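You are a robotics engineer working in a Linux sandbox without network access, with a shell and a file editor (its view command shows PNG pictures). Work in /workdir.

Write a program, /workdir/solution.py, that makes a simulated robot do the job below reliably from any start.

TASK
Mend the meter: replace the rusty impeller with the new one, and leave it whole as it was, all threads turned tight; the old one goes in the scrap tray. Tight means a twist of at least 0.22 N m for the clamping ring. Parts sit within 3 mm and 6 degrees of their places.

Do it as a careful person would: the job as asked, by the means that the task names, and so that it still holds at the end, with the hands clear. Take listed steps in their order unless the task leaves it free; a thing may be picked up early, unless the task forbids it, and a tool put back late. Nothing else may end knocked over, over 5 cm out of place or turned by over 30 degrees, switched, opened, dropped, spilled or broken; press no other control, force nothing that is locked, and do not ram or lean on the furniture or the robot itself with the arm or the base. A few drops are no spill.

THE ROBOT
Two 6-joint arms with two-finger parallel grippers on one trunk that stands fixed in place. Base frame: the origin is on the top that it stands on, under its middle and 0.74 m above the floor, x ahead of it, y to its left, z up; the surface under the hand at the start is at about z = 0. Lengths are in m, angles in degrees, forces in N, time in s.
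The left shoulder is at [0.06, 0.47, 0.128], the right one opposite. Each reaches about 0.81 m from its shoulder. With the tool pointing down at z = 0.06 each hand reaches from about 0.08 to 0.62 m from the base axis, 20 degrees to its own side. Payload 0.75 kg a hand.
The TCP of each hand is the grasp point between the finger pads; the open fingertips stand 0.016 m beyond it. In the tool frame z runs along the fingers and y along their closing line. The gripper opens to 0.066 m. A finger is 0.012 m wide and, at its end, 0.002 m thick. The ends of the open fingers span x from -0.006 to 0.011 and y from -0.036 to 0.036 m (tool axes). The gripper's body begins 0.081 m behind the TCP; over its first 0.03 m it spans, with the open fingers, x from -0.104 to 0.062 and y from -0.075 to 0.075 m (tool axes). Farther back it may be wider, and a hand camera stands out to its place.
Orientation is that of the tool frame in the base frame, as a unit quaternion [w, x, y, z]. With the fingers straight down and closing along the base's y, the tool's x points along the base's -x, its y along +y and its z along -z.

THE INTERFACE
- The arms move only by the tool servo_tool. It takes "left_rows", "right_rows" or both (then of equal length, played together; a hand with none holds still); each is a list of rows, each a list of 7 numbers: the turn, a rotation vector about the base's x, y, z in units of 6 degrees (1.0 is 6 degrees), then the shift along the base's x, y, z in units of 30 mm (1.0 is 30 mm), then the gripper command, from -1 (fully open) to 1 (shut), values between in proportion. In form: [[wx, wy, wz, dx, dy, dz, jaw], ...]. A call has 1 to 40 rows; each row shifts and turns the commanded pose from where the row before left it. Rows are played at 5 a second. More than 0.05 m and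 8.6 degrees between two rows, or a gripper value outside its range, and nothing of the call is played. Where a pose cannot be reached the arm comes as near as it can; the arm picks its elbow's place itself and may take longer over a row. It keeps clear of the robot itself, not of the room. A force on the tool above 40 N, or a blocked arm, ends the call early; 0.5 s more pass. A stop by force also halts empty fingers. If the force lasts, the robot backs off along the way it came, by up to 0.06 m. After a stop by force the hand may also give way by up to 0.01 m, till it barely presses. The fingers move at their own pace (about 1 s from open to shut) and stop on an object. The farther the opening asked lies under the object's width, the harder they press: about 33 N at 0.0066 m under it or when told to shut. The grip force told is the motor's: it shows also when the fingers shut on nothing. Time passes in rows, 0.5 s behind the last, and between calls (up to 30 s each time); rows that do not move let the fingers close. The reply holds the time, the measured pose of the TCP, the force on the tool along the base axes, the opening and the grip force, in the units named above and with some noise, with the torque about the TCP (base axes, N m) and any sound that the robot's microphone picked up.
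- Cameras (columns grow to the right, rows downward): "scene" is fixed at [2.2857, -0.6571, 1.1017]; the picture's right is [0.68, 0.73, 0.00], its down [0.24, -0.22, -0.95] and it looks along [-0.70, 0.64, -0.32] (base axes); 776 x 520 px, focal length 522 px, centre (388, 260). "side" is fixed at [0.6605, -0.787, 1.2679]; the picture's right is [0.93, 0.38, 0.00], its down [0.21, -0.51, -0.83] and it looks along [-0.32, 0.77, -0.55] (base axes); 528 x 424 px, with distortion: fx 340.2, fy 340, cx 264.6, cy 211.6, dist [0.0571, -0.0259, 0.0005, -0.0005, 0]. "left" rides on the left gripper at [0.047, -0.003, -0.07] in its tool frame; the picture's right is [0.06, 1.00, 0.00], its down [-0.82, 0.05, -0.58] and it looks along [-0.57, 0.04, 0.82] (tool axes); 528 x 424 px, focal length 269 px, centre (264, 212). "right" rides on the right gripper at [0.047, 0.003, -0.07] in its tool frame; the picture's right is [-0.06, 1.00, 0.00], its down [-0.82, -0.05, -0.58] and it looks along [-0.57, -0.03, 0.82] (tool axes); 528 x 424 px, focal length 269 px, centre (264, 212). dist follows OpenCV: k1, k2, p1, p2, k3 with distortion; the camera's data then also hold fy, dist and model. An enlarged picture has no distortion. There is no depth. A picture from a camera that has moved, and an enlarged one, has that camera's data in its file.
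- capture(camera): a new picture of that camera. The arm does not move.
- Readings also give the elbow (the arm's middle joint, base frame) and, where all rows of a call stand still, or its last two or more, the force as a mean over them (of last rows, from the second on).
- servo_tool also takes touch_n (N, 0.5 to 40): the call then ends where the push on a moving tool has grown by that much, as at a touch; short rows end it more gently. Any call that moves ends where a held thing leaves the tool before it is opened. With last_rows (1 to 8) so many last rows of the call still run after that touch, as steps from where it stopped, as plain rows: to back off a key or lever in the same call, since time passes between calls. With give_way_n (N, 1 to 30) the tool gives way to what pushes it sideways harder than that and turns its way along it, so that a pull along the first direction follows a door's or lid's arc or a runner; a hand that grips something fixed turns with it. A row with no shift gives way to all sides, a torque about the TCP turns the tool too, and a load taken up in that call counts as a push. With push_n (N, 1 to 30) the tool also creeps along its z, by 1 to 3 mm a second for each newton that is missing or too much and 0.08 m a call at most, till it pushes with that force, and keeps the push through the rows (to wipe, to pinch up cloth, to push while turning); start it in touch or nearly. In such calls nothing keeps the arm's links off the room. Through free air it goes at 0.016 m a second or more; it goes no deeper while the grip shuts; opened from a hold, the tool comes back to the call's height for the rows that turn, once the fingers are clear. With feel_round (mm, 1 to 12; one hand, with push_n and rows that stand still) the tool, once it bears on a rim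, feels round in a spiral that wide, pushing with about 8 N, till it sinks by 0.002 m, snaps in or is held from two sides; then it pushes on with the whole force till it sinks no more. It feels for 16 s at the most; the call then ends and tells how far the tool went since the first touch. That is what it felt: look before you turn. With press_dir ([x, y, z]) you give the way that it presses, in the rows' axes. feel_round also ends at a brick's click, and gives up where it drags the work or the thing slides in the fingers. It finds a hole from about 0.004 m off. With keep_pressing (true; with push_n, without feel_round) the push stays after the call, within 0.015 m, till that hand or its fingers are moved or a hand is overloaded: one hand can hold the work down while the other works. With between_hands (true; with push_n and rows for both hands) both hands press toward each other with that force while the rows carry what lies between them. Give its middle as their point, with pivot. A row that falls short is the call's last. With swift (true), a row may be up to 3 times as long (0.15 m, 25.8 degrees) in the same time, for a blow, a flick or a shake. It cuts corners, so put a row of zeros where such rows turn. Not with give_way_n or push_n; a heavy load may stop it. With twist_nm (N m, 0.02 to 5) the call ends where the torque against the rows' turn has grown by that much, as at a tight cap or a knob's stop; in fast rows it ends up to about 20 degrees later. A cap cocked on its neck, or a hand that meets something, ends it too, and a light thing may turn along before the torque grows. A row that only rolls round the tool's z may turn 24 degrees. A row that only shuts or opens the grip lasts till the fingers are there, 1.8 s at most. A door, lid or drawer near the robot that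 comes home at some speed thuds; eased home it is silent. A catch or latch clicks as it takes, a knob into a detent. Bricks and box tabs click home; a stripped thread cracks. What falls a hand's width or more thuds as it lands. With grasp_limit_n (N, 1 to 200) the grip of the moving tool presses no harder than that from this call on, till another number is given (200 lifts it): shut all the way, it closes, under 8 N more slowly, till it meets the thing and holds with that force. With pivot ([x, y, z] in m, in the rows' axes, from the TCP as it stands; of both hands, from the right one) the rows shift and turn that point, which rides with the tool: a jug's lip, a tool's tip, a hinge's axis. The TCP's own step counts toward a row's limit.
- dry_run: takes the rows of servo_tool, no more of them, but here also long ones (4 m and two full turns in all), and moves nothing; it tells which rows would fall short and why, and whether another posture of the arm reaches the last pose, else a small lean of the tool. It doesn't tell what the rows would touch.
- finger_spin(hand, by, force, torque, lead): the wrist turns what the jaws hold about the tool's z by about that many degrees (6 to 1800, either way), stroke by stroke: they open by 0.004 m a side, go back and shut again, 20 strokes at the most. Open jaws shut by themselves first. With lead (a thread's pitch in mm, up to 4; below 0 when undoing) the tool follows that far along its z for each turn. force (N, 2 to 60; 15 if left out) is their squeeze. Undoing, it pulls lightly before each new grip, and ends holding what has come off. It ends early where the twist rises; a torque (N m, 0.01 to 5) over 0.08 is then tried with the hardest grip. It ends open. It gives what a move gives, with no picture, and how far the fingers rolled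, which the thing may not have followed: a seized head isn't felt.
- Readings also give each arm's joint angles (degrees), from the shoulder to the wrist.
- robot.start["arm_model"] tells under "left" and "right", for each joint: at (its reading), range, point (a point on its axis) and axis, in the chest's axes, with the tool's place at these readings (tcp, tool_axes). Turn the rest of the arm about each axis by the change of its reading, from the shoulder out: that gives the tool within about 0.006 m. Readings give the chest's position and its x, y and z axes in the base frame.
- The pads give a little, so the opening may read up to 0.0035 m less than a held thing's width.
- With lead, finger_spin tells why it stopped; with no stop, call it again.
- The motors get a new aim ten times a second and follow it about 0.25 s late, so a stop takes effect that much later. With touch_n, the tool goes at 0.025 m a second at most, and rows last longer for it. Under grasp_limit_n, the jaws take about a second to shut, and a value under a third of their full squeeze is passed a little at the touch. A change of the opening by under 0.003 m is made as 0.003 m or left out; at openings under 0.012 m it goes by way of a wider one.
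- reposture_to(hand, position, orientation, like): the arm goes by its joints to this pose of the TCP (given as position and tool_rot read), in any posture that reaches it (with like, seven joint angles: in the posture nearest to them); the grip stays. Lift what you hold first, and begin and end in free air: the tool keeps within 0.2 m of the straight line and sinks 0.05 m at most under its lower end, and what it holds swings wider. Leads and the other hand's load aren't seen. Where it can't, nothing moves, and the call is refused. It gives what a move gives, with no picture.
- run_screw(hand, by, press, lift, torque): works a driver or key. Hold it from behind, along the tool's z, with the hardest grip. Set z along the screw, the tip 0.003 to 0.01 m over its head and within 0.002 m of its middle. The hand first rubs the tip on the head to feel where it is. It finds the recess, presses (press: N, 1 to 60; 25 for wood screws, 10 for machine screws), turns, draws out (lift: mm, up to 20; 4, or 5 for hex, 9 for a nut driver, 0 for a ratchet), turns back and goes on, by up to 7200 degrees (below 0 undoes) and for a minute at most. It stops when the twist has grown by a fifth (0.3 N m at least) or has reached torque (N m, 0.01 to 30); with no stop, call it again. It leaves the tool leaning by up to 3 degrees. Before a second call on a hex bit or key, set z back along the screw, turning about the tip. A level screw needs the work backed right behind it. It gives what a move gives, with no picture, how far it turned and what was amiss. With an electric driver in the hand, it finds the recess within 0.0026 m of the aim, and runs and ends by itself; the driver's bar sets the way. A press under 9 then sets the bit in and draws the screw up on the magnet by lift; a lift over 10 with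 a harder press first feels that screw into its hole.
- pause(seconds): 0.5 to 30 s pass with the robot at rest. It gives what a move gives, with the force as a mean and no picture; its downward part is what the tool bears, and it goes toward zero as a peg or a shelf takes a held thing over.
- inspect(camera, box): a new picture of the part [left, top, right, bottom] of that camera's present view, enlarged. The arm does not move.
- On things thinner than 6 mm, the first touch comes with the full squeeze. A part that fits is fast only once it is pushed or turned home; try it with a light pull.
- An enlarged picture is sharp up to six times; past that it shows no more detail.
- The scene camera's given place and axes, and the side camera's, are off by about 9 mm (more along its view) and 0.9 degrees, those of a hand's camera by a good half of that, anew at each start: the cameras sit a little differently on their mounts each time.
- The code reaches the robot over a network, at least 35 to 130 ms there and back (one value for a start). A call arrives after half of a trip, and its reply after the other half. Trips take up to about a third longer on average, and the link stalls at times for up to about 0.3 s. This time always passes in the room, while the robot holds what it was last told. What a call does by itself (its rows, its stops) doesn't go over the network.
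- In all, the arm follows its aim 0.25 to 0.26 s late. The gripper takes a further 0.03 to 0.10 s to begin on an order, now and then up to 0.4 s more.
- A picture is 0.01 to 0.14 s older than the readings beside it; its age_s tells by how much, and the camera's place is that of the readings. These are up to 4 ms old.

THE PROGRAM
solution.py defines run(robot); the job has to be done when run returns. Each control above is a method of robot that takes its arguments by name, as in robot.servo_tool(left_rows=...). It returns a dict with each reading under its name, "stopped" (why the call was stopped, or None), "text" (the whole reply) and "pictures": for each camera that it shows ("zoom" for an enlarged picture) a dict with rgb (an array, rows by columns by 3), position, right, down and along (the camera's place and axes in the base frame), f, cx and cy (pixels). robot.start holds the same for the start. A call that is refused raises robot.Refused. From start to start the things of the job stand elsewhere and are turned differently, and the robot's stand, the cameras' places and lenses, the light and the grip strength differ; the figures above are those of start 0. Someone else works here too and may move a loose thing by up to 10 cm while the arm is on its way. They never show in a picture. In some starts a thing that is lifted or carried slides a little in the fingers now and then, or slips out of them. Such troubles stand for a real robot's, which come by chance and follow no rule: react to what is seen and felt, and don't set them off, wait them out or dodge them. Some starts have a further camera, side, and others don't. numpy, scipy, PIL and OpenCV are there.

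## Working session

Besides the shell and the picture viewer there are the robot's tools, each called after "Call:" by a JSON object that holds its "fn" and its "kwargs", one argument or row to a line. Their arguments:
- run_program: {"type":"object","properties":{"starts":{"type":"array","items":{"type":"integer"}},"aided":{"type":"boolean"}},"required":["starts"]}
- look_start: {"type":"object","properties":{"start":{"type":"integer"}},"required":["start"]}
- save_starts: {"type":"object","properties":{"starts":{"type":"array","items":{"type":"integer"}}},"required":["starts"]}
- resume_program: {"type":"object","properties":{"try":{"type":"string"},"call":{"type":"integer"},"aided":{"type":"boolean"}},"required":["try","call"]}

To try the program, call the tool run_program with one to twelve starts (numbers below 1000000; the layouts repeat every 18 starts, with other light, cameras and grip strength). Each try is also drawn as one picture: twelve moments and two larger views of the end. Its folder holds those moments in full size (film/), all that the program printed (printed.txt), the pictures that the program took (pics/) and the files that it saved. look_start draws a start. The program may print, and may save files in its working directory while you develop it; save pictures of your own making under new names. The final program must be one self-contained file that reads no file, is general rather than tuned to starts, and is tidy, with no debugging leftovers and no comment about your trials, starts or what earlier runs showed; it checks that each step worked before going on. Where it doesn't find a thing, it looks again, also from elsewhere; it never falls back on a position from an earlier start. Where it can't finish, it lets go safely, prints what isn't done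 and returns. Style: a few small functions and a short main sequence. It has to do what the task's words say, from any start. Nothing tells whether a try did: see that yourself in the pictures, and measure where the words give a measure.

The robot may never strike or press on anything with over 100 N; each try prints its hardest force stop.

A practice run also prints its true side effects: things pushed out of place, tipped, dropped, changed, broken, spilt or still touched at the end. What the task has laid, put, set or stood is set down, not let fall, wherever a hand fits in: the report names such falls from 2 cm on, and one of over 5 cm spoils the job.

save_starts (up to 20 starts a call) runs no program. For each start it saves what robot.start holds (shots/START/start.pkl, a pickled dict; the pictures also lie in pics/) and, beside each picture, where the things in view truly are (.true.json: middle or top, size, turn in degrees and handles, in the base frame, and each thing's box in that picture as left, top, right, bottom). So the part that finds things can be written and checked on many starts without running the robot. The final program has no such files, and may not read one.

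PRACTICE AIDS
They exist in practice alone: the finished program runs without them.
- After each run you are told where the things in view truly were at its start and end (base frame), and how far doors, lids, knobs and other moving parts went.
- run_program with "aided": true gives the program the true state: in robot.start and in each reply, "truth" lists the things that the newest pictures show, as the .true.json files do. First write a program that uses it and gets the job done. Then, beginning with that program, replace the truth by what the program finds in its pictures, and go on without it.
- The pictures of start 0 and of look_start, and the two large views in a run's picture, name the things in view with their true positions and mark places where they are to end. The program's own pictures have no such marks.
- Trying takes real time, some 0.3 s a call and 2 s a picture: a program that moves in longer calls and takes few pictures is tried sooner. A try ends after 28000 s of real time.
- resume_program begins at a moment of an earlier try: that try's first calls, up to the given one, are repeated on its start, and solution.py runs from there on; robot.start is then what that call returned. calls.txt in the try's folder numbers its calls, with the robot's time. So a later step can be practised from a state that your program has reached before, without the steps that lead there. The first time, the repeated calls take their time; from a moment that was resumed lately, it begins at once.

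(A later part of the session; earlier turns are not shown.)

```bash
cd /workdir; cat src/50_survey.py src/65_fallen.py src/70_main.py
```

```text
# ------------------------------------------------------- what is where on the bench

CELL = 3 * MM
CELLS = grid((0.15, 0.0), 0.51, CELL)
HIGH = 0.32
TRUNK_RADIUS = 0.06
METER_SIZE = np.array([0.215, 0.096])
PIPES_SIZE = np.array([0.2, 0.04])
TRAY_SIZE = np.array([0.13, 0.11])
GRIPPER_OUTLINE = np.array([[x, y, 0] for x in (-0.104, -0.05, 0, 0.065) for y in (-0.075, 0, 0.075)])
LEANING_OUTLINE = np.array([[x, y, 0] for x in np.arange(-0.135, 0.19, 0.035) for y in (-0.07, -0.035, 0, 0.035, 0.07)])


def chart(views, mask_of, z):
    """Each cell of the bench, raised to z: 1 where the views show a mask, -1 where not, 0 if unseen."""
    votes = weights = 0
    for view in views:
        weight = view.sample(view.clear.astype(np.float32), CELLS + z * UP) / norm(CELLS - view.pose.p) ** 4
        votes = votes + weight * (2 * view.sample(mask_of(view).astype(np.float32), CELLS + z * UP) - 1)
        weights = weights + weight
    return (votes / (weights + 0.5)).astype(np.float32)


def contrast(votes, inside, around):
    """How much more the votes say yes inside a shape than around it, from -1 to 1."""
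    return cv2.filter2D(votes, -1, inside / inside.sum() - around / around.sum()) / 2


def in_box(points, pose, size):
    return (abs(pose.inverse().place(points)[..., :2]) < size / 2).all(axis=-1)


def find_box(votes, size, weight=1.0):
    """The pose of the box of a given size that the votes show best, or None."""
    patch, best = grid((0, 0), 45 * CELL, CELL), (0.35, None)
    for yaw in np.arange(0, np.pi, 3 * DEG):
        inside, wider = (in_box(patch, upright([0, 0], yaw=yaw), size + margin) for margin in (0, 0.03))
        scores = weight * contrast(votes, inside, wider & ~inside)
        if scores.max() > best[0]:
            best = scores.max(), upright(CELLS.reshape(-1, 3)[scores.argmax()], yaw=yaw)
    return best[1]


def find_meter(views):
    blue = blur(chart(views, lambda view: coloured(view, "blue"), 0.08) > 0, 8)
    return find_box(-chart(views, lambda view: view.wood, 0.012), METER_SIZE, np.minimum(blue / 0.2, 1))


def find_tray(views):
    return find_box(chart(views, lambda view: coloured(view, "red"), 0.015), TRAY_SIZE)


def distance_from(mask):
    return cv2.distanceTransform((~mask).astype(np.uint8), cv2.DIST_L2, 5) * CELL


def box_distance(pose, size):
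    return distance_from(in_box(CELLS, pose, size))


def at_cells(values, points):
    index = np.clip((points - CELLS[0, 0]) / CELL, 0, len(CELLS) - 1).round().astype(int)
    return values[index[..., 1], index[..., 0]]


class Shop:
    """The arms, the parts, and what is known of the bench."""

    def __init__(self, robot):
        self.bench = Bench()
        self.arms = [Arm(robot, name, self.bench) for name in ("left", "right")]
        self.parts = make_parts()
        self.tray = None
        self.room = norm(CELLS) - TRUNK_RADIUS
        self.blocked = []
        self.working = None

    def seat(self, part):
        return self.bench.pose.raised(part.seat)

    def in_meter(self, part):
        return apart(part.pose.p, self.bench.pose.p) < 0.01

    def map_room(self, views):
        """Note how far each cell is from the bench's edges and from whatever else may be tall."""
        wood = np.any([chart([view], lambda each: cv2.erode(each.wood, disc(1)), 0.0) > 0.5 for view in views], axis=0)
        low = in_box(CELLS, self.bench.pose, METER_SIZE + 0.06) | in_box(CELLS, self.tray, TRAY_SIZE + 0.05)
        self.room = distance_from(cv2.morphologyEx((~wood & ~low).astype(np.uint8), cv2.MORPH_OPEN, disc(8)) > 0)

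    def others(self, part):
        return [other for other in self.parts if other.name != part.name and other.pose]

    def sightings(self, views, part, count=3):
        """The likeliest places of a part: its colour, best with wood all round."""
        radius, z = (17 * MM, 14 * MM) if part.vaned else (part.drums[0, 0], part.drums[0, 2] + part.grip)
        away = norm(grid((0, 0), 18 * CELL, CELL))
        inside, around = away < radius, (away > radius + 10 * MM) & (away < radius + 25 * MM)
        meter, tray = in_box(CELLS, self.bench.pose, METER_SIZE + 0.01), in_box(CELLS, self.tray, TRAY_SIZE + 0.01)
        known = meter if part.colour == "slate" else in_box(CELLS, self.bench.pose, PIPES_SIZE)
        known = known | (norm(CELLS) < TRUNK_RADIUS) | (apart(CELLS, self.bench.pose.p) < 0.035)
        for other in self.others(part):
            known |= apart(CELLS, other.pose.p) < other.width / 2 + 0.01
        stuff = (1 - chart(views, lambda view: view.wood, z)) / 2 * ~known
        colour = (1 + chart(views, lambda view: coloured(view, part.colour), z)) / 2 * stuff
        filled = cv2.filter2D(colour, -1, inside / inside.sum())
        crowded = cv2.filter2D(2 * colour + stuff * ~(meter | tray) / 2, -1, around / around.sum())
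        scores = np.minimum(filled, 0.45 + 0.1 * filled) - crowded
        scores *= (scores > 0.1) * np.where(meter | tray, 0.3, 1)
        if part.pose:
            scores /= 1 + (apart(CELLS, part.pose.p) / 0.25) ** 4
        places = []
        while len(places) < count and scores.max() > 0:
            places.append(CELLS.reshape(-1, 3)[scores.argmax()])
            scores[apart(CELLS, places[-1]) < 0.04] = 0
        return places

    def likely_places(self, part, views):
        """Places in someone's reach where a part seems to be; when they run out, more are sought from elsewhere."""
        offered = []
        for seen in self.outlooks(views):
            for place in self.sightings(seen, part):
                if self.arm_for(upright(place, part.grip + 0.06)) and all(apart(place, old) > 0.015 for old in offered):
                    offered.append(place)
                    yield place
        raise Trouble(f"the {part.name} is nowhere to be seen")

    def free_spot(self, part, arms):
        """A place on bare bench, near the meter and in easy reach of the given arms."""
        meter = self.bench.pose
        others = [other.pose.p for other in self.others(part)] + self.blocked
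        way = [at_cells(self.room, CELLS + share * (meter.p - CELLS)) for share in np.linspace(0, 0.8, 9)]
        spare = [self.room - 0.11, np.min(way, axis=0) - 0.08, apart(CELLS, meter.p) - 0.12,
                 box_distance(meter, METER_SIZE) - 0.055, box_distance(self.tray, TRAY_SIZE) - 0.055]
        spare += [apart(CELLS, place) - 0.085 for place in others]
        for arm in arms:
            spare += [0.55 - apart(CELLS, arm.chain.shoulder), apart(CELLS, arm.chain.shoulder) - 0.23]
        spare = np.min(spare, axis=0)
        best = (np.minimum(spare, 0.03) - 0.05 * apart(CELLS, meter.p)).argmax()
        if spare.flat[best] < -0.02:
            raise Trouble(f"there is no free place for the {part.name}")
        return upright(CELLS.reshape(-1, 3)[best], part.grip, part.pose.yaw)

    def turning_place(self, part, arm):
        """A pose of the hand on open bench where it can lean far to both sides of its arm."""
        def merit(hand):
            way = at_cells(self.room, np.linspace(part.pose.p, hand.p, 9)[2:]).min()
            spare = np.minimum(at_cells(clear, hand.place(LEANING_OUTLINE)), 0.04)
            return spare.min() + spare.mean() + min(way, 0.08) - 0.03 * apart(hand.p, part.pose.p)

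        clear = [self.room, box_distance(self.bench.pose, METER_SIZE), box_distance(self.tray, TRAY_SIZE)]
        clear = np.min(clear + [apart(CELLS, other.pose.p) - other.drums[0, 0] for other in self.others(part)], axis=0)
        hands = [pointing_down(arm.chain.shoulder + reach * heading(bearing), 0, bearing + side * 90 * DEG)
                 for reach in np.arange(0.3, 0.49, 0.02) for bearing in np.arange(0, 360, 3) * DEG for side in (-1, 1)]
        return max(hands, key=merit)

    def grip_for(self, arm, *places):
        """A pose of the hand on a part that keeps the gripper off tall things at all the part's places."""
        def cost(hand):
            room, roll = at_cells(self.room, hand.place(GRIPPER_OUTLINE)), abs(arm.wrist(hand))
            return np.maximum(0.03 - room, 0).sum() + 0.01 * roll + (roll > WRIST_RANGE)

        def fits(hand):
            inward = hand.p * [1, 1, 0] / norm(hand.p[:2])
            return norm(hand.p[:2]) > 0.2 or arm.fits_at(Pose(hand.p - 0.01 * (inward + UP), hand.R))

        grips = [pointing_down((0, 0), 0, yaw) for yaw in np.arange(0, 360, 15) * DEG]
        for grip in sorted(grips, key=lambda grip: sum(cost(place @ grip) for place in places)):
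            if all(fits(place @ grip) for place in places):
                return grip
        raise Trouble("the hand does not fit in beside the robot's trunk")

    def arm_for(self, *poses):
        """The arm that reaches all the poses best, or None."""
        arm = min(self.arms, key=lambda arm: max(arm.chain.overreach(pose.p) for pose in poses))
        return arm if max(arm.chain.overreach(pose.p) for pose in poses) < -0.012 else None

    def roomy(self, point):
        """The nearest place where a hand can roll freely."""
        if at_cells(self.room, point) > 0.115:
            return point
        return CELLS.reshape(-1, 3)[np.where(self.room > 0.125, apart(CELLS, point), 9).argmin()]

    def travel(self, arm, target, height):
        """Take a hand to a pose by way of a height that clears the things on the bench."""
        def far(one, other):
            return apart(one.p, other.p) > 0.015 or abs(arm.wrist(one) - arm.wrist(other)) > 10 * DEG

        if far(arm.pose, target):
            arm.rise(height)
            start, z = arm.pose, max(height, arm.pose.p[2])
            places = self.roomy(start.p), self.roomy(target.p), target.p
            for place, yaw in zip(places, (start.yaw, target.yaw, target.yaw)):
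                if far(arm.pose, pointing_down(place, z, yaw)):
                    arm.glide(pointing_down(place, z, yaw))
        arm.glide(target, 0.12)

    def make_way(self, working=None):
        """Park every arm but the working one high up on its own side."""
        self.working = working
        for arm in self.arms:
            place = (0.3, 0.45 * arm.side)
            if arm is not working and apart(arm.pose.p, place) > 0.03:
                self.travel(arm, pointing_down(place, HIGH, arm.chain.bearing(place)), HIGH)

    def sweep(self, arm, place, z, take=Arm.picture):
        """Six pictures all round from one place."""
        way = 1 if arm.wrist(arm.pose) < 0 else -1
        self.travel(arm, pointing_down(place, z, arm.chain.bearing(place) - way * WRIST_RANGE), z)
        views = [take(arm)]
        for _ in range(5):
            arm.roll(way * 60 * DEG)
            views.append(take(arm))
        return views

    def outlooks(self, views):
        """The given views of the bench, and then ever more of them from other places."""
        yield views
        for x, y in (0.34, 0.16), (0.34, -0.16), (0.16, 0.26), (0.16, -0.26):
            arm = self.arms[y < 0]
            self.make_way(arm)
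            views = views + self.sweep(arm, (x, y), HIGH)
            yield views


def calibrate(shop):
    """Look round with both hands and fit their cameras; return the views and their factors."""
    for arm in shop.arms:
        arm.rise(HIGH)
        arm.glide(pointing_down((0.22, 0.22 * arm.side), HIGH, arm.pose.yaw))
    sweeps = [shop.sweep(arm, arm.pose.p, HIGH) for arm in shop.arms]
    factors = []
    for arm, views in zip(shop.arms, sweeps):
        arm.wood, arm.mount = wood_tint(views), calibrate_mount(views, arm.mount)
        for view in views:
            arm.develop(view)
            factors += shop.bench.link(view, 0.1) + [near(view, np.repeat([6 * MM, 6 * DEG], 3))]
    adjust(sweeps[0] + sweeps[1], factors)
    for arm, views in zip(shop.arms, sweeps):
        arm.learn(views)
    return sweeps[0] + sweeps[1], factors


def measure_meter(shop, views, factors):
    """Fix the meter's pose, and the scale of the map, on the bolts of its base plate."""
    bench = shop.bench
    arm = shop.arm_for(bench.pose.raised(0.13))
    if arm is None:
        raise Trouble("the meter is out of reach")
    shop.make_way(arm)
    close, bolts = [], []
    for z, across in (0.22, 90), (0.22, -90), (0.17, 90), (0.17, -90), (0.2, 0), (0.2, 180):
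        pose = pointing_down(bench.pose.p, z, bench.pose.yaw + across * DEG)
        roll = np.clip(arm.wrist(pose), -WRIST_RANGE, WRIST_RANGE)
        shop.travel(arm, pointing_down(pose.p, z, arm.chain.bearing(pose.p) + roll), z)
        close.append(arm.picture())
        links = bench.link(close[-1], 0.04) + [near(close[-1], np.repeat([6 * MM, 3 * DEG], 3))]
        adjust(close[-1:], links)
        arm.learn(close[-1:])
        factors, bolts = factors + links, bolts + bench.bolt_factors(close[-1], 14 * MM)
        if len(bolts) >= 6:
            break
    else:
        raise Trouble("the bolts of the meter's base plate do not show")
    adjust(views + close + [bench], factors + bolts + [near(bench, [0.05, 0.05, 1e-5, 1e-5, 1e-5, 0.3])])
    for arm in shop.arms:
        arm.learn([])


def survey(shop):
    """Find the meter, the scrap tray and the new impeller."""
    views, factors = calibrate(shop)
    for seen in shop.outlooks(views):
        meter, shop.tray = find_meter(seen), find_tray(seen)
        if meter and shop.tray:
            break
    else:
        raise Trouble("the meter or the scrap tray is nowhere to be seen")
    shop.bench.pose = meter
    shop.map_room(seen)
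    measure_meter(shop, views, factors)
    for part in shop.parts[:-1]:
        part.pose = shop.seat(part)
    new = shop.parts[-1]
    new.pose = upright(next(shop.likely_places(new, seen)), new.grip)


# ------------------------------------------------- parts that are lost or fallen

PINCH = Pose(np.array([3, 0, 8]) * MM, np.eye(3))
LEAN_BACK, LEAN_OVER = 38 * DEG, -52 * DEG


def places_to_search(shop, arm, part):
    """Where a lost part may lie: back in the meter, about the bench, or on top of the meter."""
    tops = [shop.bench.pose.raised(height - part.grip).p for height in (part.seat, part.entry)]
    if shop.in_meter(part) or apart(arm.pose.p, tops[0]) < 0.08:
        yield from tops
    yield from shop.likely_places(part, shop.sweep(arm, shop.roomy(arm.pose.p), 0.2))


def search(shop, arm, part):
    """Look from all sides at one place after another till a part shows; the arm there, and the part as it lies."""
    fallen, last = part.fallen(), None
    for place in places_to_search(shop, arm, part):
        if last is None or apart(place, last) > 0.02:
            arm, last = shop.arm_for(upright(place, part.grip + 0.06)), place
            shop.make_way(arm)
            views = shop.sweep(arm, shop.roomy(place), TRAVEL_HEIGHT, Arm.look)
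        around = circle(0.04, 0.02)[None] + place
        clear = [view for view in views if view.sample(view.clear, around).mean() > 0.8]
        fallen.pose = fit_fallen(clear[::1 + len(clear) // 5], fallen, place) if clear else None
        if fallen.pose:
            return arm, fallen


def pinching(waist, yaw, lean):
    """The pose of a leaning hand with its fingertips at a fallen part's waist, clear of the bench."""
    return pointing_down(waist, max(waist[2], 10 * MM), yaw) @ leaning(lean) @ PINCH.inverse()


def pinch(arm, fallen, yaw, lean, aside=0.0):
    """Close the fingertips on a fallen part's waist, coming from above or from one side."""
    hand = pinching(fallen.pose.p, yaw, lean)
    arm.descend(Pose(hand.p + aside * heading(yaw), hand.R))
    arm.glide(hand, 0.03)
    arm.set_opening(0)
    if not arm.holds(fallen):
        raise Mishap(f"the fingers missed the fallen {fallen.name}")


def set_down(shop, arm, fallen, spot, tilt, lean):
    """Lean the hand, lower the pinched part till it bears on the bench at a tilt, and let it go."""
    hand = pinching(fallen.resting(spot.p, tilt, spot.yaw).p, spot.yaw, lean)
    shop.travel(arm, hand.raised(0.025), TRAVEL_HEIGHT)
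    arm.descend(hand)
    arm.push(LIGHT_PUSH)
    arm.set_opening(fallen.opening)
    return (arm.pose @ PINCH).p * [1, 1, 0]


def lift_fallen(shop, arm, fallen):
    """Pick up a fallen part from straight above, with the closing line across its axis."""
    axis, bearing = fallen.pose.R[:, 2], arm.chain.bearing(fallen.pose.p)
    yaw = bearing + np.clip(wrap(np.arctan2(axis[1], axis[0]) - bearing), -168 * DEG, 168 * DEG)
    if abs(axis[2]) > np.cos(6 * DEG):
        yaw = shop.grip_for(arm, upright(fallen.pose.p, fallen.pose.p[2])).yaw
    aside = 0.025 * abs(axis[2]) * (fallen.opening - fallen.width < 6 * MM)
    arm.set_opening(fallen.opening)
    shop.travel(arm, pinching(fallen.pose.p + aside * heading(yaw), yaw, 0).raised(0.05), TRAVEL_HEIGHT)
    arm.look()
    pinch(arm, fallen, yaw, 0, aside)
    arm.rise(TRAVEL_HEIGHT)


def stand_up(shop, arm, fallen):
    """Carry a fallen part to open bench and tip it upright, a quarter turn a grip; where it then stands."""
    spot, tilt, lean = shop.turning_place(fallen, arm), fallen.pose.tilt, 0
    lift_fallen(shop, arm, fallen)
    while True:
        least = tilt - lean + LEAN_OVER
        rest = 0 if least < 35 * DEG else fallen.lying if least < fallen.lying + 10 * DEG else np.pi
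        place = set_down(shop, arm, fallen, spot, max(rest, least), max(rest - tilt + lean, LEAN_OVER))
        if rest == 0:
            arm.rise(TRAVEL_HEIGHT)
            return place
        tilt, lean, guess = rest, LEAN_BACK, fallen.resting(place, rest, spot.yaw)
        arm.glide(arm.pose.raised(0.012), 0.04)
        arm.glide(pinching(guess.p, spot.yaw, lean).raised(0.014))
        fallen.pose = fit_part(arm.look(), fallen, guess, (10, 10, 10), (8, 8)) or guess
        pinch(arm, fallen, spot.yaw, lean)
        arm.glide(arm.pose.raised(0.025), 0.04)


def find_again(shop, arm, part):
    """Find a part that is not where it should be, and stand it up if it has fallen over."""
    arm, fallen = search(shop, arm, part)
    top = fallen.pose.place((part.grip - fallen.grip) * UP)
    in_meter = apart(top, shop.bench.pose.p) < 0.01
    if fallen.pose.tilt > (16 if in_meter else 7) * DEG:
        top, in_meter = stand_up(shop, arm, fallen) + part.grip * UP, False
    part.pose = upright(top, top[2] if in_meter or top[2] > part.grip + 6 * MM else part.grip, part.pose.yaw)
    part.turns *= in_meter


# -------------------------------------------------------------------- the job

def pick(shop, arm, part, goal):
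    shop.make_way(arm)
    if part.name == "ring" and shop.in_meter(part):
        unscrew(shop, arm, part)
    else:
        take_hold(shop, arm, part, shop.grip_for(arm, part.pose, goal))
    arm.rise(part.entry + HEADROOM)
    if arm.pose.p[2] < part.entry + 5 * MM:
        raise Mishap(f"the {part.name} sticks")


def put(shop, arm, part, goal):
    """Set the held part down at a goal, and make it fast if that is its seat."""
    into_meter = apart(goal.p, shop.bench.pose.p) < 0.01
    arm.sounds.clear()
    if part.name == "ring":
        wrist = WRIST_RANGE if into_meter else 0
        hand = pointing_down(goal.p, 0, arm.chain.bearing(goal.p) + wrist)
        lower(shop, arm, upright(goal.p, goal.p[2] + THREAD_DEPTH * into_meter, (hand @ arm.hold).yaw))
    else:
        lower(shop, arm, goal)
    if into_meter and part.name == "ring":
        screw_on(shop, arm, part)
    if into_meter and part.name == "hood":
        snap_on(arm)
    let_go(arm, 0.045)
    confirm(shop, arm, part, goal)


def recover(shop, part):
    """After a mishap, get clear with the part still in hand, or find it again."""
    arm = shop.working
    if arm.part and (part.turns or not arm.holds(part)):
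        arm.part = None
    if arm.part is None:
        arm.set_opening(max(part.opening, arm.opening))
    arm.rise(TRAVEL_HEIGHT)
    if shop.tray is None:
        views = shop.sweep(arm, shop.roomy(arm.pose.p), 0.2)
        shop.tray = next(filter(None, map(find_tray, shop.outlooks(views))), None)
        if shop.tray is None:
            raise Trouble("the scrap tray is nowhere to be seen")
    if arm.part is None:
        find_again(shop, arm, part)


def move(shop, part, goal):
    """Take a part to its goal, or else to where the other arm can reach it; whether it got there."""
    high = [upright(pose.p, part.entry + HEADROOM) for pose in (part.pose, goal)]
    arm = next((arm for arm in shop.arms if arm.part), None) or shop.arm_for(*high) or shop.arm_for(high[0])
    if arm is None:
        raise Trouble(f"the {part.name} is out of reach")
    direct = arm.chain.overreach(high[1].p) < 0
    goal = goal if direct else shop.free_spot(part, shop.arms)
    if arm.part is None:
        pick(shop, arm, part, goal)
    put(shop, arm, part, goal)
    return direct


def bring(shop, part, choose_goal):
    """Move a part to its goal, trying again after each mishap."""
    upset = False
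    for _ in range(8):
        try:
            if upset:
                recover(shop, part)
            upset = False
            if move(shop, part, choose_goal()):
                return
        except Mishap as mishap:
            print("Trying again:", mishap)
            upset = True
    raise Trouble(f"the {part.name} could not be moved")


def lay_aside(shop, part):
    bring(shop, part, lambda: shop.free_spot(part, [shop.arm_for(shop.seat(part))]))


def scrap(shop, part):
    bring(shop, part, lambda: upright(shop.tray.p, TRAY_FLOOR + part.grip, part.pose.yaw))


def refit(shop, part):
    bring(shop, part, lambda: upright(shop.bench.pose.p, part.seat, part.pose.yaw) if part.vaned else shop.seat(part))


def withdraw(shop):
    """Set down whatever is still held, and take the hands clear."""
    for _ in range(4):
        try:
            for arm in filter(lambda arm: arm.part, shop.arms):
                if arm.holds(arm.part) and not arm.part.turns:
                    lower(shop, arm, shop.free_spot(arm.part, [arm]))
                let_go(arm)
            return shop.make_way()
        except Trouble as trouble:
            print("The hands are not yet clear:", trouble)


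def plan(shop):
    *cover, rusty, new = shop.parts
    steps = [(lay_aside, part) for part in cover] + [(scrap, rusty)]
    return steps + [(refit, part) for part in [new] + cover[::-1]]


def run(robot):
    shop = Shop(robot)
    steps = plan(shop)
    try:
        survey(shop)
        while steps:
            action, part = steps[0]
            action(shop, part)
            steps.pop(0)
        print("The meter is mended.")
    except Trouble as trouble:
        print(f"Stopped: {trouble}. Not done:", ", ".join(f"{action.__name__} {part.name}" for action, part in steps))
    withdraw(shop)
```

```bash
cd /workdir; cat src/20_view.py src/25_fingers.py src/30_bench.py src/60_handling.py
```

```text
# ------------------------------------------------------------------ pictures

class View:
    """A picture and the pose of the camera that took it."""

    def __init__(self, picture, pose=None):
        self.rgb = picture["rgb"]
        self.f = picture["f"]
        self.centre = np.array([picture["cx"], picture["cy"]]) - 0.5
        axes = np.array([picture["right"], picture["down"], picture["along"]]).T
        self.told = Pose(np.array(picture["position"]), Rotation.from_matrix(axes).as_matrix())
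        self.pose = pose or self.told
        self.clear = np.ones(self.rgb.shape[:2], np.uint8)

    def pixels(self, points, pose=None):
        pose = pose or self.pose
        local = (points - pose.p) @ pose.R
        return local[..., :2] / np.maximum(local[..., 2:], 1e-4) * self.f + self.centre

    def on_plane(self, pixels, z, pose=None):
        pose = pose or self.pose
        pixels = np.atleast_2d(pixels)
        rays = np.c_[(pixels - self.centre) / self.f, np.ones(len(pixels))] @ pose.R.T
        return pose.p + rays * ((z - pose.p[2]) / rays[:, 2:])

    def sample(self, image, points):
        """The image at a grid of 3-D points; zero outside the picture."""
        pixels = np.clip(self.pixels(points), -99, 9999).astype(np.float32)
        return cv2.remap(image, pixels[..., 0], pixels[..., 1], cv2.INTER_LINEAR)

    def edges(self, image, pixels, normals, reach, signed=False):
        """The strongest edge within reach along each normal: its offset and strength."""
        offsets = np.arange(-reach, reach + 0.01, 0.25)
        spots = pixels[:, None] + offsets[:, None] * normals[:, None]
        spots = spots.astype(np.float32)
        slope = np.gradient(cv2.remap(image, spots[..., 0], spots[..., 1], cv2.INTER_CUBIC), 0.25, axis=1)
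        slope = slope if signed else norm(slope)
        best = slope.argmax(axis=1)
        inside = (best > 0) & (best < len(offsets) - 1)
        return offsets[best], slope.max(axis=1) * inside


def grid(centre, half, step, z=0.0):
    """Points of a level square; rows run along y and columns along x."""
    ticks = np.arange(-half, half + step / 2, step)
    x, y = np.meshgrid(centre[0] + ticks, centre[1] + ticks)
    return np.stack([x, y, np.full_like(x, z)], axis=-1)


def blur(image, sigma):
    return cv2.GaussianBlur(image.astype(np.float32), (0, 0), sigma)


def disc(radius):
    return cv2.getStructuringElement(cv2.MORPH_ELLIPSE, (2 * radius + 1,) * 2)


# ------------------------------------------------ the fingers in their camera

FULL_OPENING = 0.066
FINGER_OUTLINE = np.array([[13.2, 12.2, -10.0], [8.35, 0.03, 15.6], [-1.5, -0.27, 15.0], [-23.5, 5.8, -45.0]]) * MM


def finger_points(points, side, opening):
    return (points + [0, opening / 2, 0]) * [1, side, 1]


def calibrate_mount(views, mount):
    """The camera's pose in the tool frame, from the outline of the open fingers."""
    view = views[0]
    image = blur(np.percentile([each.rgb.mean(axis=2) for each in views], 80, axis=0), 0.7)
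    lines = [(side, finger_points(FINGER_OUTLINE[i:i + 2], side, FULL_OPENING)) for side in (-1, 1) for i in range(3)]

    def across(side, ends):
        along = (ends[1] - ends[0]) / norm(ends[1] - ends[0])
        return side * np.array([-along[1], along[0]])

    def misfit(step, found):
        errors = [step / np.repeat([20 * MM, 2 * DEG], 3)]
        for (side, line), spots in zip(lines, found):
            ends = view.pixels(line, mount.nudged(step))
            errors.append((spots - ends[0]) @ across(side, ends))
        return np.concatenate(errors)

    step = np.zeros(6)
    for reach in (45, 35, 25, 15, 8, 4, 3):
        found = []
        for side, line in lines:
            ends = view.pixels(line, mount.nudged(step))
            spots = np.linspace(*ends, 24)[4:-4]
            spots = spots[(abs(spots - view.centre) < view.centre - 12).all(axis=1)]
            normals = np.tile(across(side, ends), (len(spots), 1))
            offsets, strength = view.edges(image, spots, normals, reach, signed=True)
            found.append((spots + offsets[:, None] * normals)[strength > 5])
        fit = least_squares(misfit, step, args=(found,), loss="cauchy", f_scale=reach / 6, x_scale=0.01)
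        step = fit.x
    if len(fit.fun) < 50 or np.median(abs(fit.fun)) > 0.5:
        raise Trouble("a hand camera does not show its fingers clearly")
    return mount.nudged(step)


def finger_shadow(view, mount, opening):
    """A mask of where the fingers and their carriages stand in the picture."""
    mask = np.zeros(view.rgb.shape[:2], np.uint8)
    carriage = np.array([[-40, 10, -62], [18, 120, -55], [26, 120, -36], [24, 16, -36]]) * MM
    for side in (-1, 1):
        outline = view.pixels(finger_points(np.vstack([FINGER_OUTLINE, carriage]), side, opening), mount)
        cv2.fillPoly(mask, [outline.round().astype(np.int32)], 1)
    return cv2.dilate(mask, disc(3))


# ----------------------------------------------------- the bench and its grain

WOOD_TINT = np.array([0.18, -0.33])
BOLTS = np.array([[x, y, 13.7] for x in (-97.5, 97.5) for y in (-37.85, 37.85)]) * MM


def tint_of(rgb):
    """Log brightness, and the log ratios of red and of blue to green."""
    logs = np.log(blur(rgb, 0.8) + 4)
    return logs[..., 1], logs[..., [0, 2]] - logs[..., 1:2]


def wood_tint(views):
    """The commonest tint of what lies bright and close under a camera."""
    tints = []
    for view in views:
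        light, tint = (part[:130:4, ::4] for part in tint_of(view.rgb))
        tints.append(tint[light > np.median(light) - 0.1])
    tints = np.vstack(tints)
    counts, red, blue = np.histogram2d(*tints.T, bins=80, range=[[-0.8, 1.2], [-1.3, 0.7]])
    i, j = np.unravel_index(blur(counts, 1).argmax(), counts.shape)
    return tints[norm(tints - [red[i:i + 2].mean(), blue[j:j + 2].mean()]) < 0.08].mean(axis=0)


def balance(view, wood):
    """Give the view brightness and tint relative to the wood, and a mask of the wood."""
    light, tint = tint_of(view.rgb)
    alike = (norm(tint - wood) < 0.1) & (light > np.log(60))
    level = np.median(light[alike]) if alike.sum() > 2000 else np.log(165)
    view.light, view.tint = light - level, tint - wood + WOOD_TINT
    glare = (view.rgb[..., 0] > 248) & (view.tint[..., 1] < -0.13) & (view.tint[..., 1] > -0.45)
    view.wood = (((norm(tint - wood) < 0.14) | glare) & (view.light > -0.6)).astype(np.uint8)


def grain_features(view):
    """Spots in the grain, as pixels and descriptors, found in a view from straight above."""
    height = view.pose.p[2]
    middle = view.on_plane(view.centre - [0, 20], 0.0)[0]
    points = grid(middle, 1.15 * height, height / 280)
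    wood = cv2.erode(cv2.morphologyEx(view.wood & view.clear, cv2.MORPH_OPEN, disc(4)), disc(3))
    mask = view.sample(wood.astype(np.float32), points).round()
    grey = np.log(view.sample(view.rgb.mean(axis=2, dtype=np.float32), points) + 4)
    detail = (grey - blur(grey * mask, 8) / (blur(mask, 8) + 1e-3)) * mask
    image = np.clip(128 + 1300 * detail, 0, 255).astype(np.uint8)
    finder = cv2.SIFT_create(1500, 3, 0.02, 10, 1.6, True)
    spots, descriptors = finder.detectAndCompute(image, cv2.erode(mask.astype(np.uint8), disc(4)))
    if len(spots) < 12:
        return None
    places = points[0, 0] + np.c_[[spot.pt for spot in spots], np.zeros(len(spots))] * height / 280
    return view.pixels(places), descriptors


def match_grain(one, other, slack):
    """Pixels of the same spots in two views, or None."""
    (pixels, descriptors), (other_pixels, other_descriptors) = one.grain, other.grain
    pairs = cv2.BFMatcher().knnMatch(descriptors, other_descriptors, k=2)
    pairs = np.array([(a.queryIdx, a.trainIdx) for a, b in pairs if a.distance < 0.8 * b.distance], int)
    if len(pairs) < 12:
        return None
    here, there = pixels[pairs[:, 0]], other_pixels[pairs[:, 1]]
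    close = norm(one.on_plane(here, 0.0) - other.on_plane(there, 0.0)) < slack
    here, there = here[close], there[close]
    if len(here) < 12:
        return None
    agree = cv2.findHomography(here, there, cv2.RANSAC, 1.2)[1]
    if agree is None or agree.sum() < 12:
        return None
    chosen = np.flatnonzero(agree)
    chosen = chosen[::1 + len(chosen) // 100]
    return here[chosen], there[chosen]


def find_bolts(view, meter, slack):
    """The bolts of the meter's base plate that show clearly, and their pixels."""
    found = []
    for bolt in BOLTS:
        place = meter.place(bolt)
        points = grid(place, slack + 8 * MM, 0.25 * MM, place[2])
        seen = view.sample(view.clear.astype(np.float32), points) > 0.99
        grey = view.sample(view.rgb.mean(axis=2, dtype=np.float32), points)
        relief = cv2.morphologyEx(grey, cv2.MORPH_TOPHAT, np.ones((45, 45)))
        inner = np.where(norm(points - place) < slack, blur(relief, 8), 0)
        row, column = np.unravel_index(inner.argmax(), inner.shape)
        away = norm(points - points[row, column])
        head, around = away < 2.5 * MM, (away > 5.5 * MM) & (away < 7.5 * MM)
        bright, dark = np.median(grey[head]), np.median(grey[around])
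        if not seen[away < 7.5 * MM].all() or bright < 1.5 * dark + 10:
            continue
        blob = grey > (bright + dark) / 2
        if blob[around].mean() < 0.03 and 30 < blob[away < 5.5 * MM].sum() / 16 < 75:
            found.append((bolt, view.pixels(points[blob & (away < 5.5 * MM)].mean(axis=0))))
    return found


def adjust(free, factors, rounds=8):
    """Move the poses of the free things till the factors, (things, misfit), agree."""
    slots = {id(thing): slice(6 * i, 6 * i + 6) for i, thing in enumerate(free)}
    for step in range(rounds):
        normal, slope = np.zeros((6 * len(free),) * 2), np.zeros(6 * len(free))
        for things, misfit, robust in factors:
            poses = [thing.pose for thing in things]
            error = misfit(*poses)
            weights = 1 / (1 + (error / max(0.5, 8 / 2 ** step)) ** 2) / 0.3 ** 2 if robust else 1
            moving = [(i, slots[id(thing)]) for i, thing in enumerate(things) if id(thing) in slots]
            rates = [np.array([misfit(*poses[:i], poses[i].nudged(nudge), *poses[i + 1:]) - error
                               for nudge in 1e-6 * np.eye(6)]) / 1e-6 for i, _ in moving]
            for (_, rows), rate in zip(moving, rates):
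                slope[rows] += (rate * weights) @ error
                for (_, columns), other in zip(moving, rates):
                    normal[rows, columns] += (rate * weights) @ other.T
        change = np.linalg.solve(normal, -slope)
        for thing in free:
            thing.pose = thing.pose.nudged(change[slots[id(thing)]])
    return np.linalg.inv(normal)


def near(thing, sigmas):
    """A factor that holds a thing near its present pose."""
    start = thing.pose
    return [thing], lambda pose: start.step_to(pose) / sigmas, False


def grain_factor(one, other, here, there):
    return [one, other], lambda a, b: (other.pixels(one.on_plane(here, 0.0, a), b) - there).ravel(), True


def bolt_factor(view, meter, bolt, pixel):
    return [view, meter], lambda camera, pose: view.pixels(pose.place(bolt), camera) - pixel, True


class Bench:
    """The located views of the bench, and the pose of the meter on it."""

    def __init__(self):
        self.views = []
        self.pose = None

    def link(self, view, slack, count=5):
        """Keep a view; return grain factors between it and the earlier views most like it."""
        def unlike(other):
            spots = [each.on_plane(each.centre - [0, 110], 0.0)[0] for each in (view, other)]
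            return apart(*spots) + 0.7 * abs(view.pose.p[2] - other.pose.p[2])

        factors = []
        view.grain = grain_features(view)
        for other in sorted(self.views, key=unlike)[:3 * count] if view.grain else []:
            match = match_grain(view, other, slack)
            if match:
                factors.append(grain_factor(view, other, *match))
            if len(factors) == count:
                break
        if view.grain and (factors or not self.views):
            self.views.append(view)
        return factors

    def bolt_factors(self, view, slack):
        return [bolt_factor(view, self, *found) for found in find_bolts(view, self.pose, slack)] if self.pose else []


# -------------------------------------------------------- picking and placing

TRAVEL_HEIGHT = 0.15
HEADROOM = 0.028
TRAY_FLOOR = 4 * MM
LIGHT_PUSH = 3


def take_hold(shop, arm, part, grip, height=TRAVEL_HEIGHT):
    """Close the hand on a part, looking on the way down; `grip` is the hand's pose on it."""
    arm.set_opening(part.opening)
    heights = [0.035, 0] if shop.in_meter(part) else [0.06, 0.03, 0]
    shop.travel(arm, (part.pose @ grip).raised(heights[0]), height)
    for height in heights[1:]:
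        view = arm.look()
        if not shop.in_meter(part):
            sight(view, part)
        elif part.name == "register" and part.dial is None:
            part.dial = read_dial(view, part.pose)
        arm.descend((part.pose @ grip).raised(height))
    if norm(arm.pose.p - part.pose.p) > 5 * MM:
        raise Mishap(f"the fingers do not get down round the {part.name}")
    arm.set_opening(0)
    if not arm.holds(part):
        raise Mishap(f"the fingers missed the {part.name}")
    hold = arm.pose.inverse() @ part.pose
    arm.part, arm.hold = part, Pose(hold.p * [1, 0, 1], hold.R)


def sight(view, part):
    """Correct the pose of a part that stands free."""
    before, pose = part.pose, fit_part(view, part, part.pose, (14, 14, 0))
    if pose is None:
        raise Mishap(f"the {part.name} is not where it was")
    part.pose = pose
    if abs(wrap(pose.yaw - before.yaw)) > 20 * DEG:
        raise Mishap(f"the {part.name} has been turned")


def check_hold(arm):
    """Look where the hand is and how the part now sits in it; return the view."""
    view, part = arm.look(), arm.part
    if not arm.holds(part):
        raise Mishap(f"the {part.name} slipped out")
    tool = view.pose @ arm.mount.inverse()
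    square = pointing_down(arm.hold.p * [1, 0, 1], arm.hold.p[2], 0)
    pose = fit_part(view, part, tool @ square, (14, 1.5, 16), (0, 16))
    if pose:
        spin = (square.inverse() @ arm.hold).yaw if part.dial is None else 0
        arm.hold = tool.inverse() @ pose @ upright((0, 0), yaw=spin)
    return view


def shows_under(arm, view, goal, mask):
    """Whether the mask covers the place where the held part is to stand, as far as it shows."""
    part, held = arm.part, arm.load.inverse()
    radius = max(part.drums[0, 0], 0.02) + 0.01
    points = np.vstack([circle(share * radius, goal.p[2] - part.grip) for share in (0.3, 0.65, 1)]) + goal.p * [1, 1, 0]
    seen = part.shows(held.place(points), held.place(view.pose.p)) & (view.sample(view.clear, points[None])[0] > 0)
    return seen.sum() < 10 or view.sample(mask.astype(np.float32), points[None])[0][seen].mean() > 0.7


def lower(shop, arm, goal):
    """Carry the held part to a pose and bear on it lightly there."""
    part = arm.part
    carry = part.entry + HEADROOM
    into_meter = apart(goal.p, shop.bench.pose.p) < 0.01
    into_tray = in_box(goal.p, shop.tray, TRAY_SIZE)
    shop.travel(arm, (goal @ arm.hold.inverse()).raised(carry - goal.p[2]), carry)
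    view = check_hold(arm)
    if into_tray and not shows_under(arm, view, goal, coloured(view, "red")):
        shop.tray = None
        raise Mishap("the scrap tray is not where it was")
    if not into_meter and not into_tray and not shows_under(arm, view, goal, view.wood):
        shop.blocked.append(goal.p)
        raise Mishap(f"the place for the {part.name} is taken")
    if into_meter:
        arm.descend((goal @ arm.hold.inverse()).raised(part.entry + 6 * MM - goal.p[2]))
    else:
        arm.glide((goal @ arm.hold.inverse()).raised(0.035), 0.1)
    check_hold(arm)
    arm.descend(goal @ arm.hold.inverse(), 8 * MM if into_meter else 15 * MM)
    arm.push(LIGHT_PUSH)
    if into_meter:
        settle(arm, goal)
    if not arm.holds(part) or arm.load.p[2] - goal.p[2] > 8 * MM:
        raise Mishap(f"the {part.name} does not go down")
    part.pose = arm.load


def settle(arm, goal):
    """Where the held part has landed on a rim, look and slide it off into its seat."""
    def seated():
        return max(arm.load.p[2] - goal.p[2], apart(arm.load.p, goal.p)) < 2.5 * MM

    for aside in [0, *circle(1.3 * MM, 0, 4)]:
        if arm.part.name == "ring" or not seated():
            check_hold(arm)
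        if seated():
            return
        aim = Pose(goal.p + aside, goal.R) @ arm.hold.inverse()
        arm.glide(aim.raised(arm.load.p[2] - goal.p[2]), 0.01)
        if arm.load.p[2] - goal.p[2] > 6 * MM:
            arm.descend(aim, 8 * MM)
        arm.push(LIGHT_PUSH)
    raise Mishap(f"the {arm.part.name} does not go into its seat")


def let_go(arm, height=0.035):
    arm.set_opening(arm.part.opening)
    arm.part = None
    arm.rise(arm.pose.p[2] + height)


def confirm(shop, arm, part, goal):
    """See that a part which has been let go stands upright, and in the meter just at its seat."""
    pose = fit_part(arm.look(), part, upright(part.pose.p, goal.p[2], part.pose.yaw), (8, 8, 0), (8, 8))
    if pose is None or pose.tilt > 6 * DEG:
        raise Mishap(f"the {part.name} does not stand upright")
    part.pose = upright(pose.p, goal.p[2], pose.yaw)
    if shop.in_meter(part) and apart(pose.p, goal.p) > 3 * MM:
        raise Mishap(f"the {part.name} is not in its seat")


# ----------------------------------------------------- the ring and the hood

THREAD_DEPTH = 3 * MM
AIMED_TWIST = 0.42
LEAST_TWIST = 0.3


def regrip(shop, arm, ring, wrist):
    """Grip the ring anew, with the wrist rolled to a given angle."""
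    if arm.part:
        let_go(arm)
    yaw = arm.chain.bearing(ring.pose.p) + wrist - ring.pose.yaw
    take_hold(shop, arm, ring, pointing_down((0, 0), 0, yaw), max(arm.pose.p[2], 0.11))


def count_turns(shop, ring, angle):
    """Note that the ring has been turned on its thread; above zero is anticlockwise."""
    ring.turns -= angle / (2 * np.pi)
    ring.pose = shop.seat(ring).raised(THREAD_DEPTH * np.clip(1 - ring.turns / THREAD_TURNS, 0, 1))


def comes_away(arm):
    """Whether what the hand holds follows a light pull."""
    start = arm.pose
    arm.glide(start.raised(0.016), 0.03)
    return arm.pose.p[2] - start.p[2] > 8 * MM


def unscrew(shop, arm, ring):
    """Turn the ring till it comes away."""
    shop.travel(arm, pointing_down(ring.pose.p, 0.13, arm.chain.bearing(ring.pose.p) - WRIST_RANGE), TRAVEL_HEIGHT)
    for _ in range(8):
        regrip(shop, arm, ring, -WRIST_RANGE)
        start = arm.wrist(arm.pose)
        arm.roll(2 * WRIST_RANGE, twist_nm=1.0 if ring.turns > THREAD_TURNS - 0.2 else 0.25)
        count_turns(shop, ring, arm.wrist(arm.pose) - start)
        if ring.turns < 0.1 and comes_away(arm):
            ring.turns = 0
            return
    raise Trouble("the ring does not come off")


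def turn_on(arm, loose):
    """One clockwise stroke, in small steps wherever the twist rises; whether the ring came tight."""
    for _ in range(6):
        arm.roll(-WRIST_RANGE - arm.wrist(arm.pose), 5 * DEG, twist_nm=0.15)
        if not arm.stopped:
            loose.append(arm.twist)
            break
        twists = [0]
        while len(twists) < 19 and max(twists) < AIMED_TWIST and arm.wrist(arm.pose) > -WRIST_RANGE - 15 * DEG:
            arm.roll(-1.5 * DEG)
            twists.append(arm.twist - np.median(loose))
        if max(twists) >= LEAST_TWIST:
            return True
        if arm.wrist(arm.pose) < -WRIST_RANGE + 10 * DEG:
            break
    return False


def screw_on(shop, arm, ring):
    """Run the held ring down its thread till it is tight."""
    loose = [0.15]
    for stroke in range(7):
        start = arm.wrist(arm.pose)
        tight = turn_on(arm, loose)
        count_turns(shop, ring, arm.wrist(arm.pose) - start)
        if not arm.holds(ring):
            raise Mishap("the ring slipped out")
        if tight and ring.turns > THREAD_TURNS - 0.75:
            return
        let_go(arm)
        if tight:
            raise Mishap("the ring jams on its thread")
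        if stroke == 0:
            confirm(shop, arm, ring, ring.pose)
        regrip(shop, arm, ring, WRIST_RANGE)
    let_go(arm)
    raise Mishap("the ring does not catch its thread")


def snap_on(arm):
    """Press the held hood down ever harder till it snaps home, and ease off."""
    for force in range(15, 34, 6):
        if not any("snap" in sound for sound in arm.sounds):
            arm.push(force, 8)
    arm.push(1, 8)
    if not any("snap" in sound for sound in arm.sounds):
        raise Mishap("the hood does not snap home")
```

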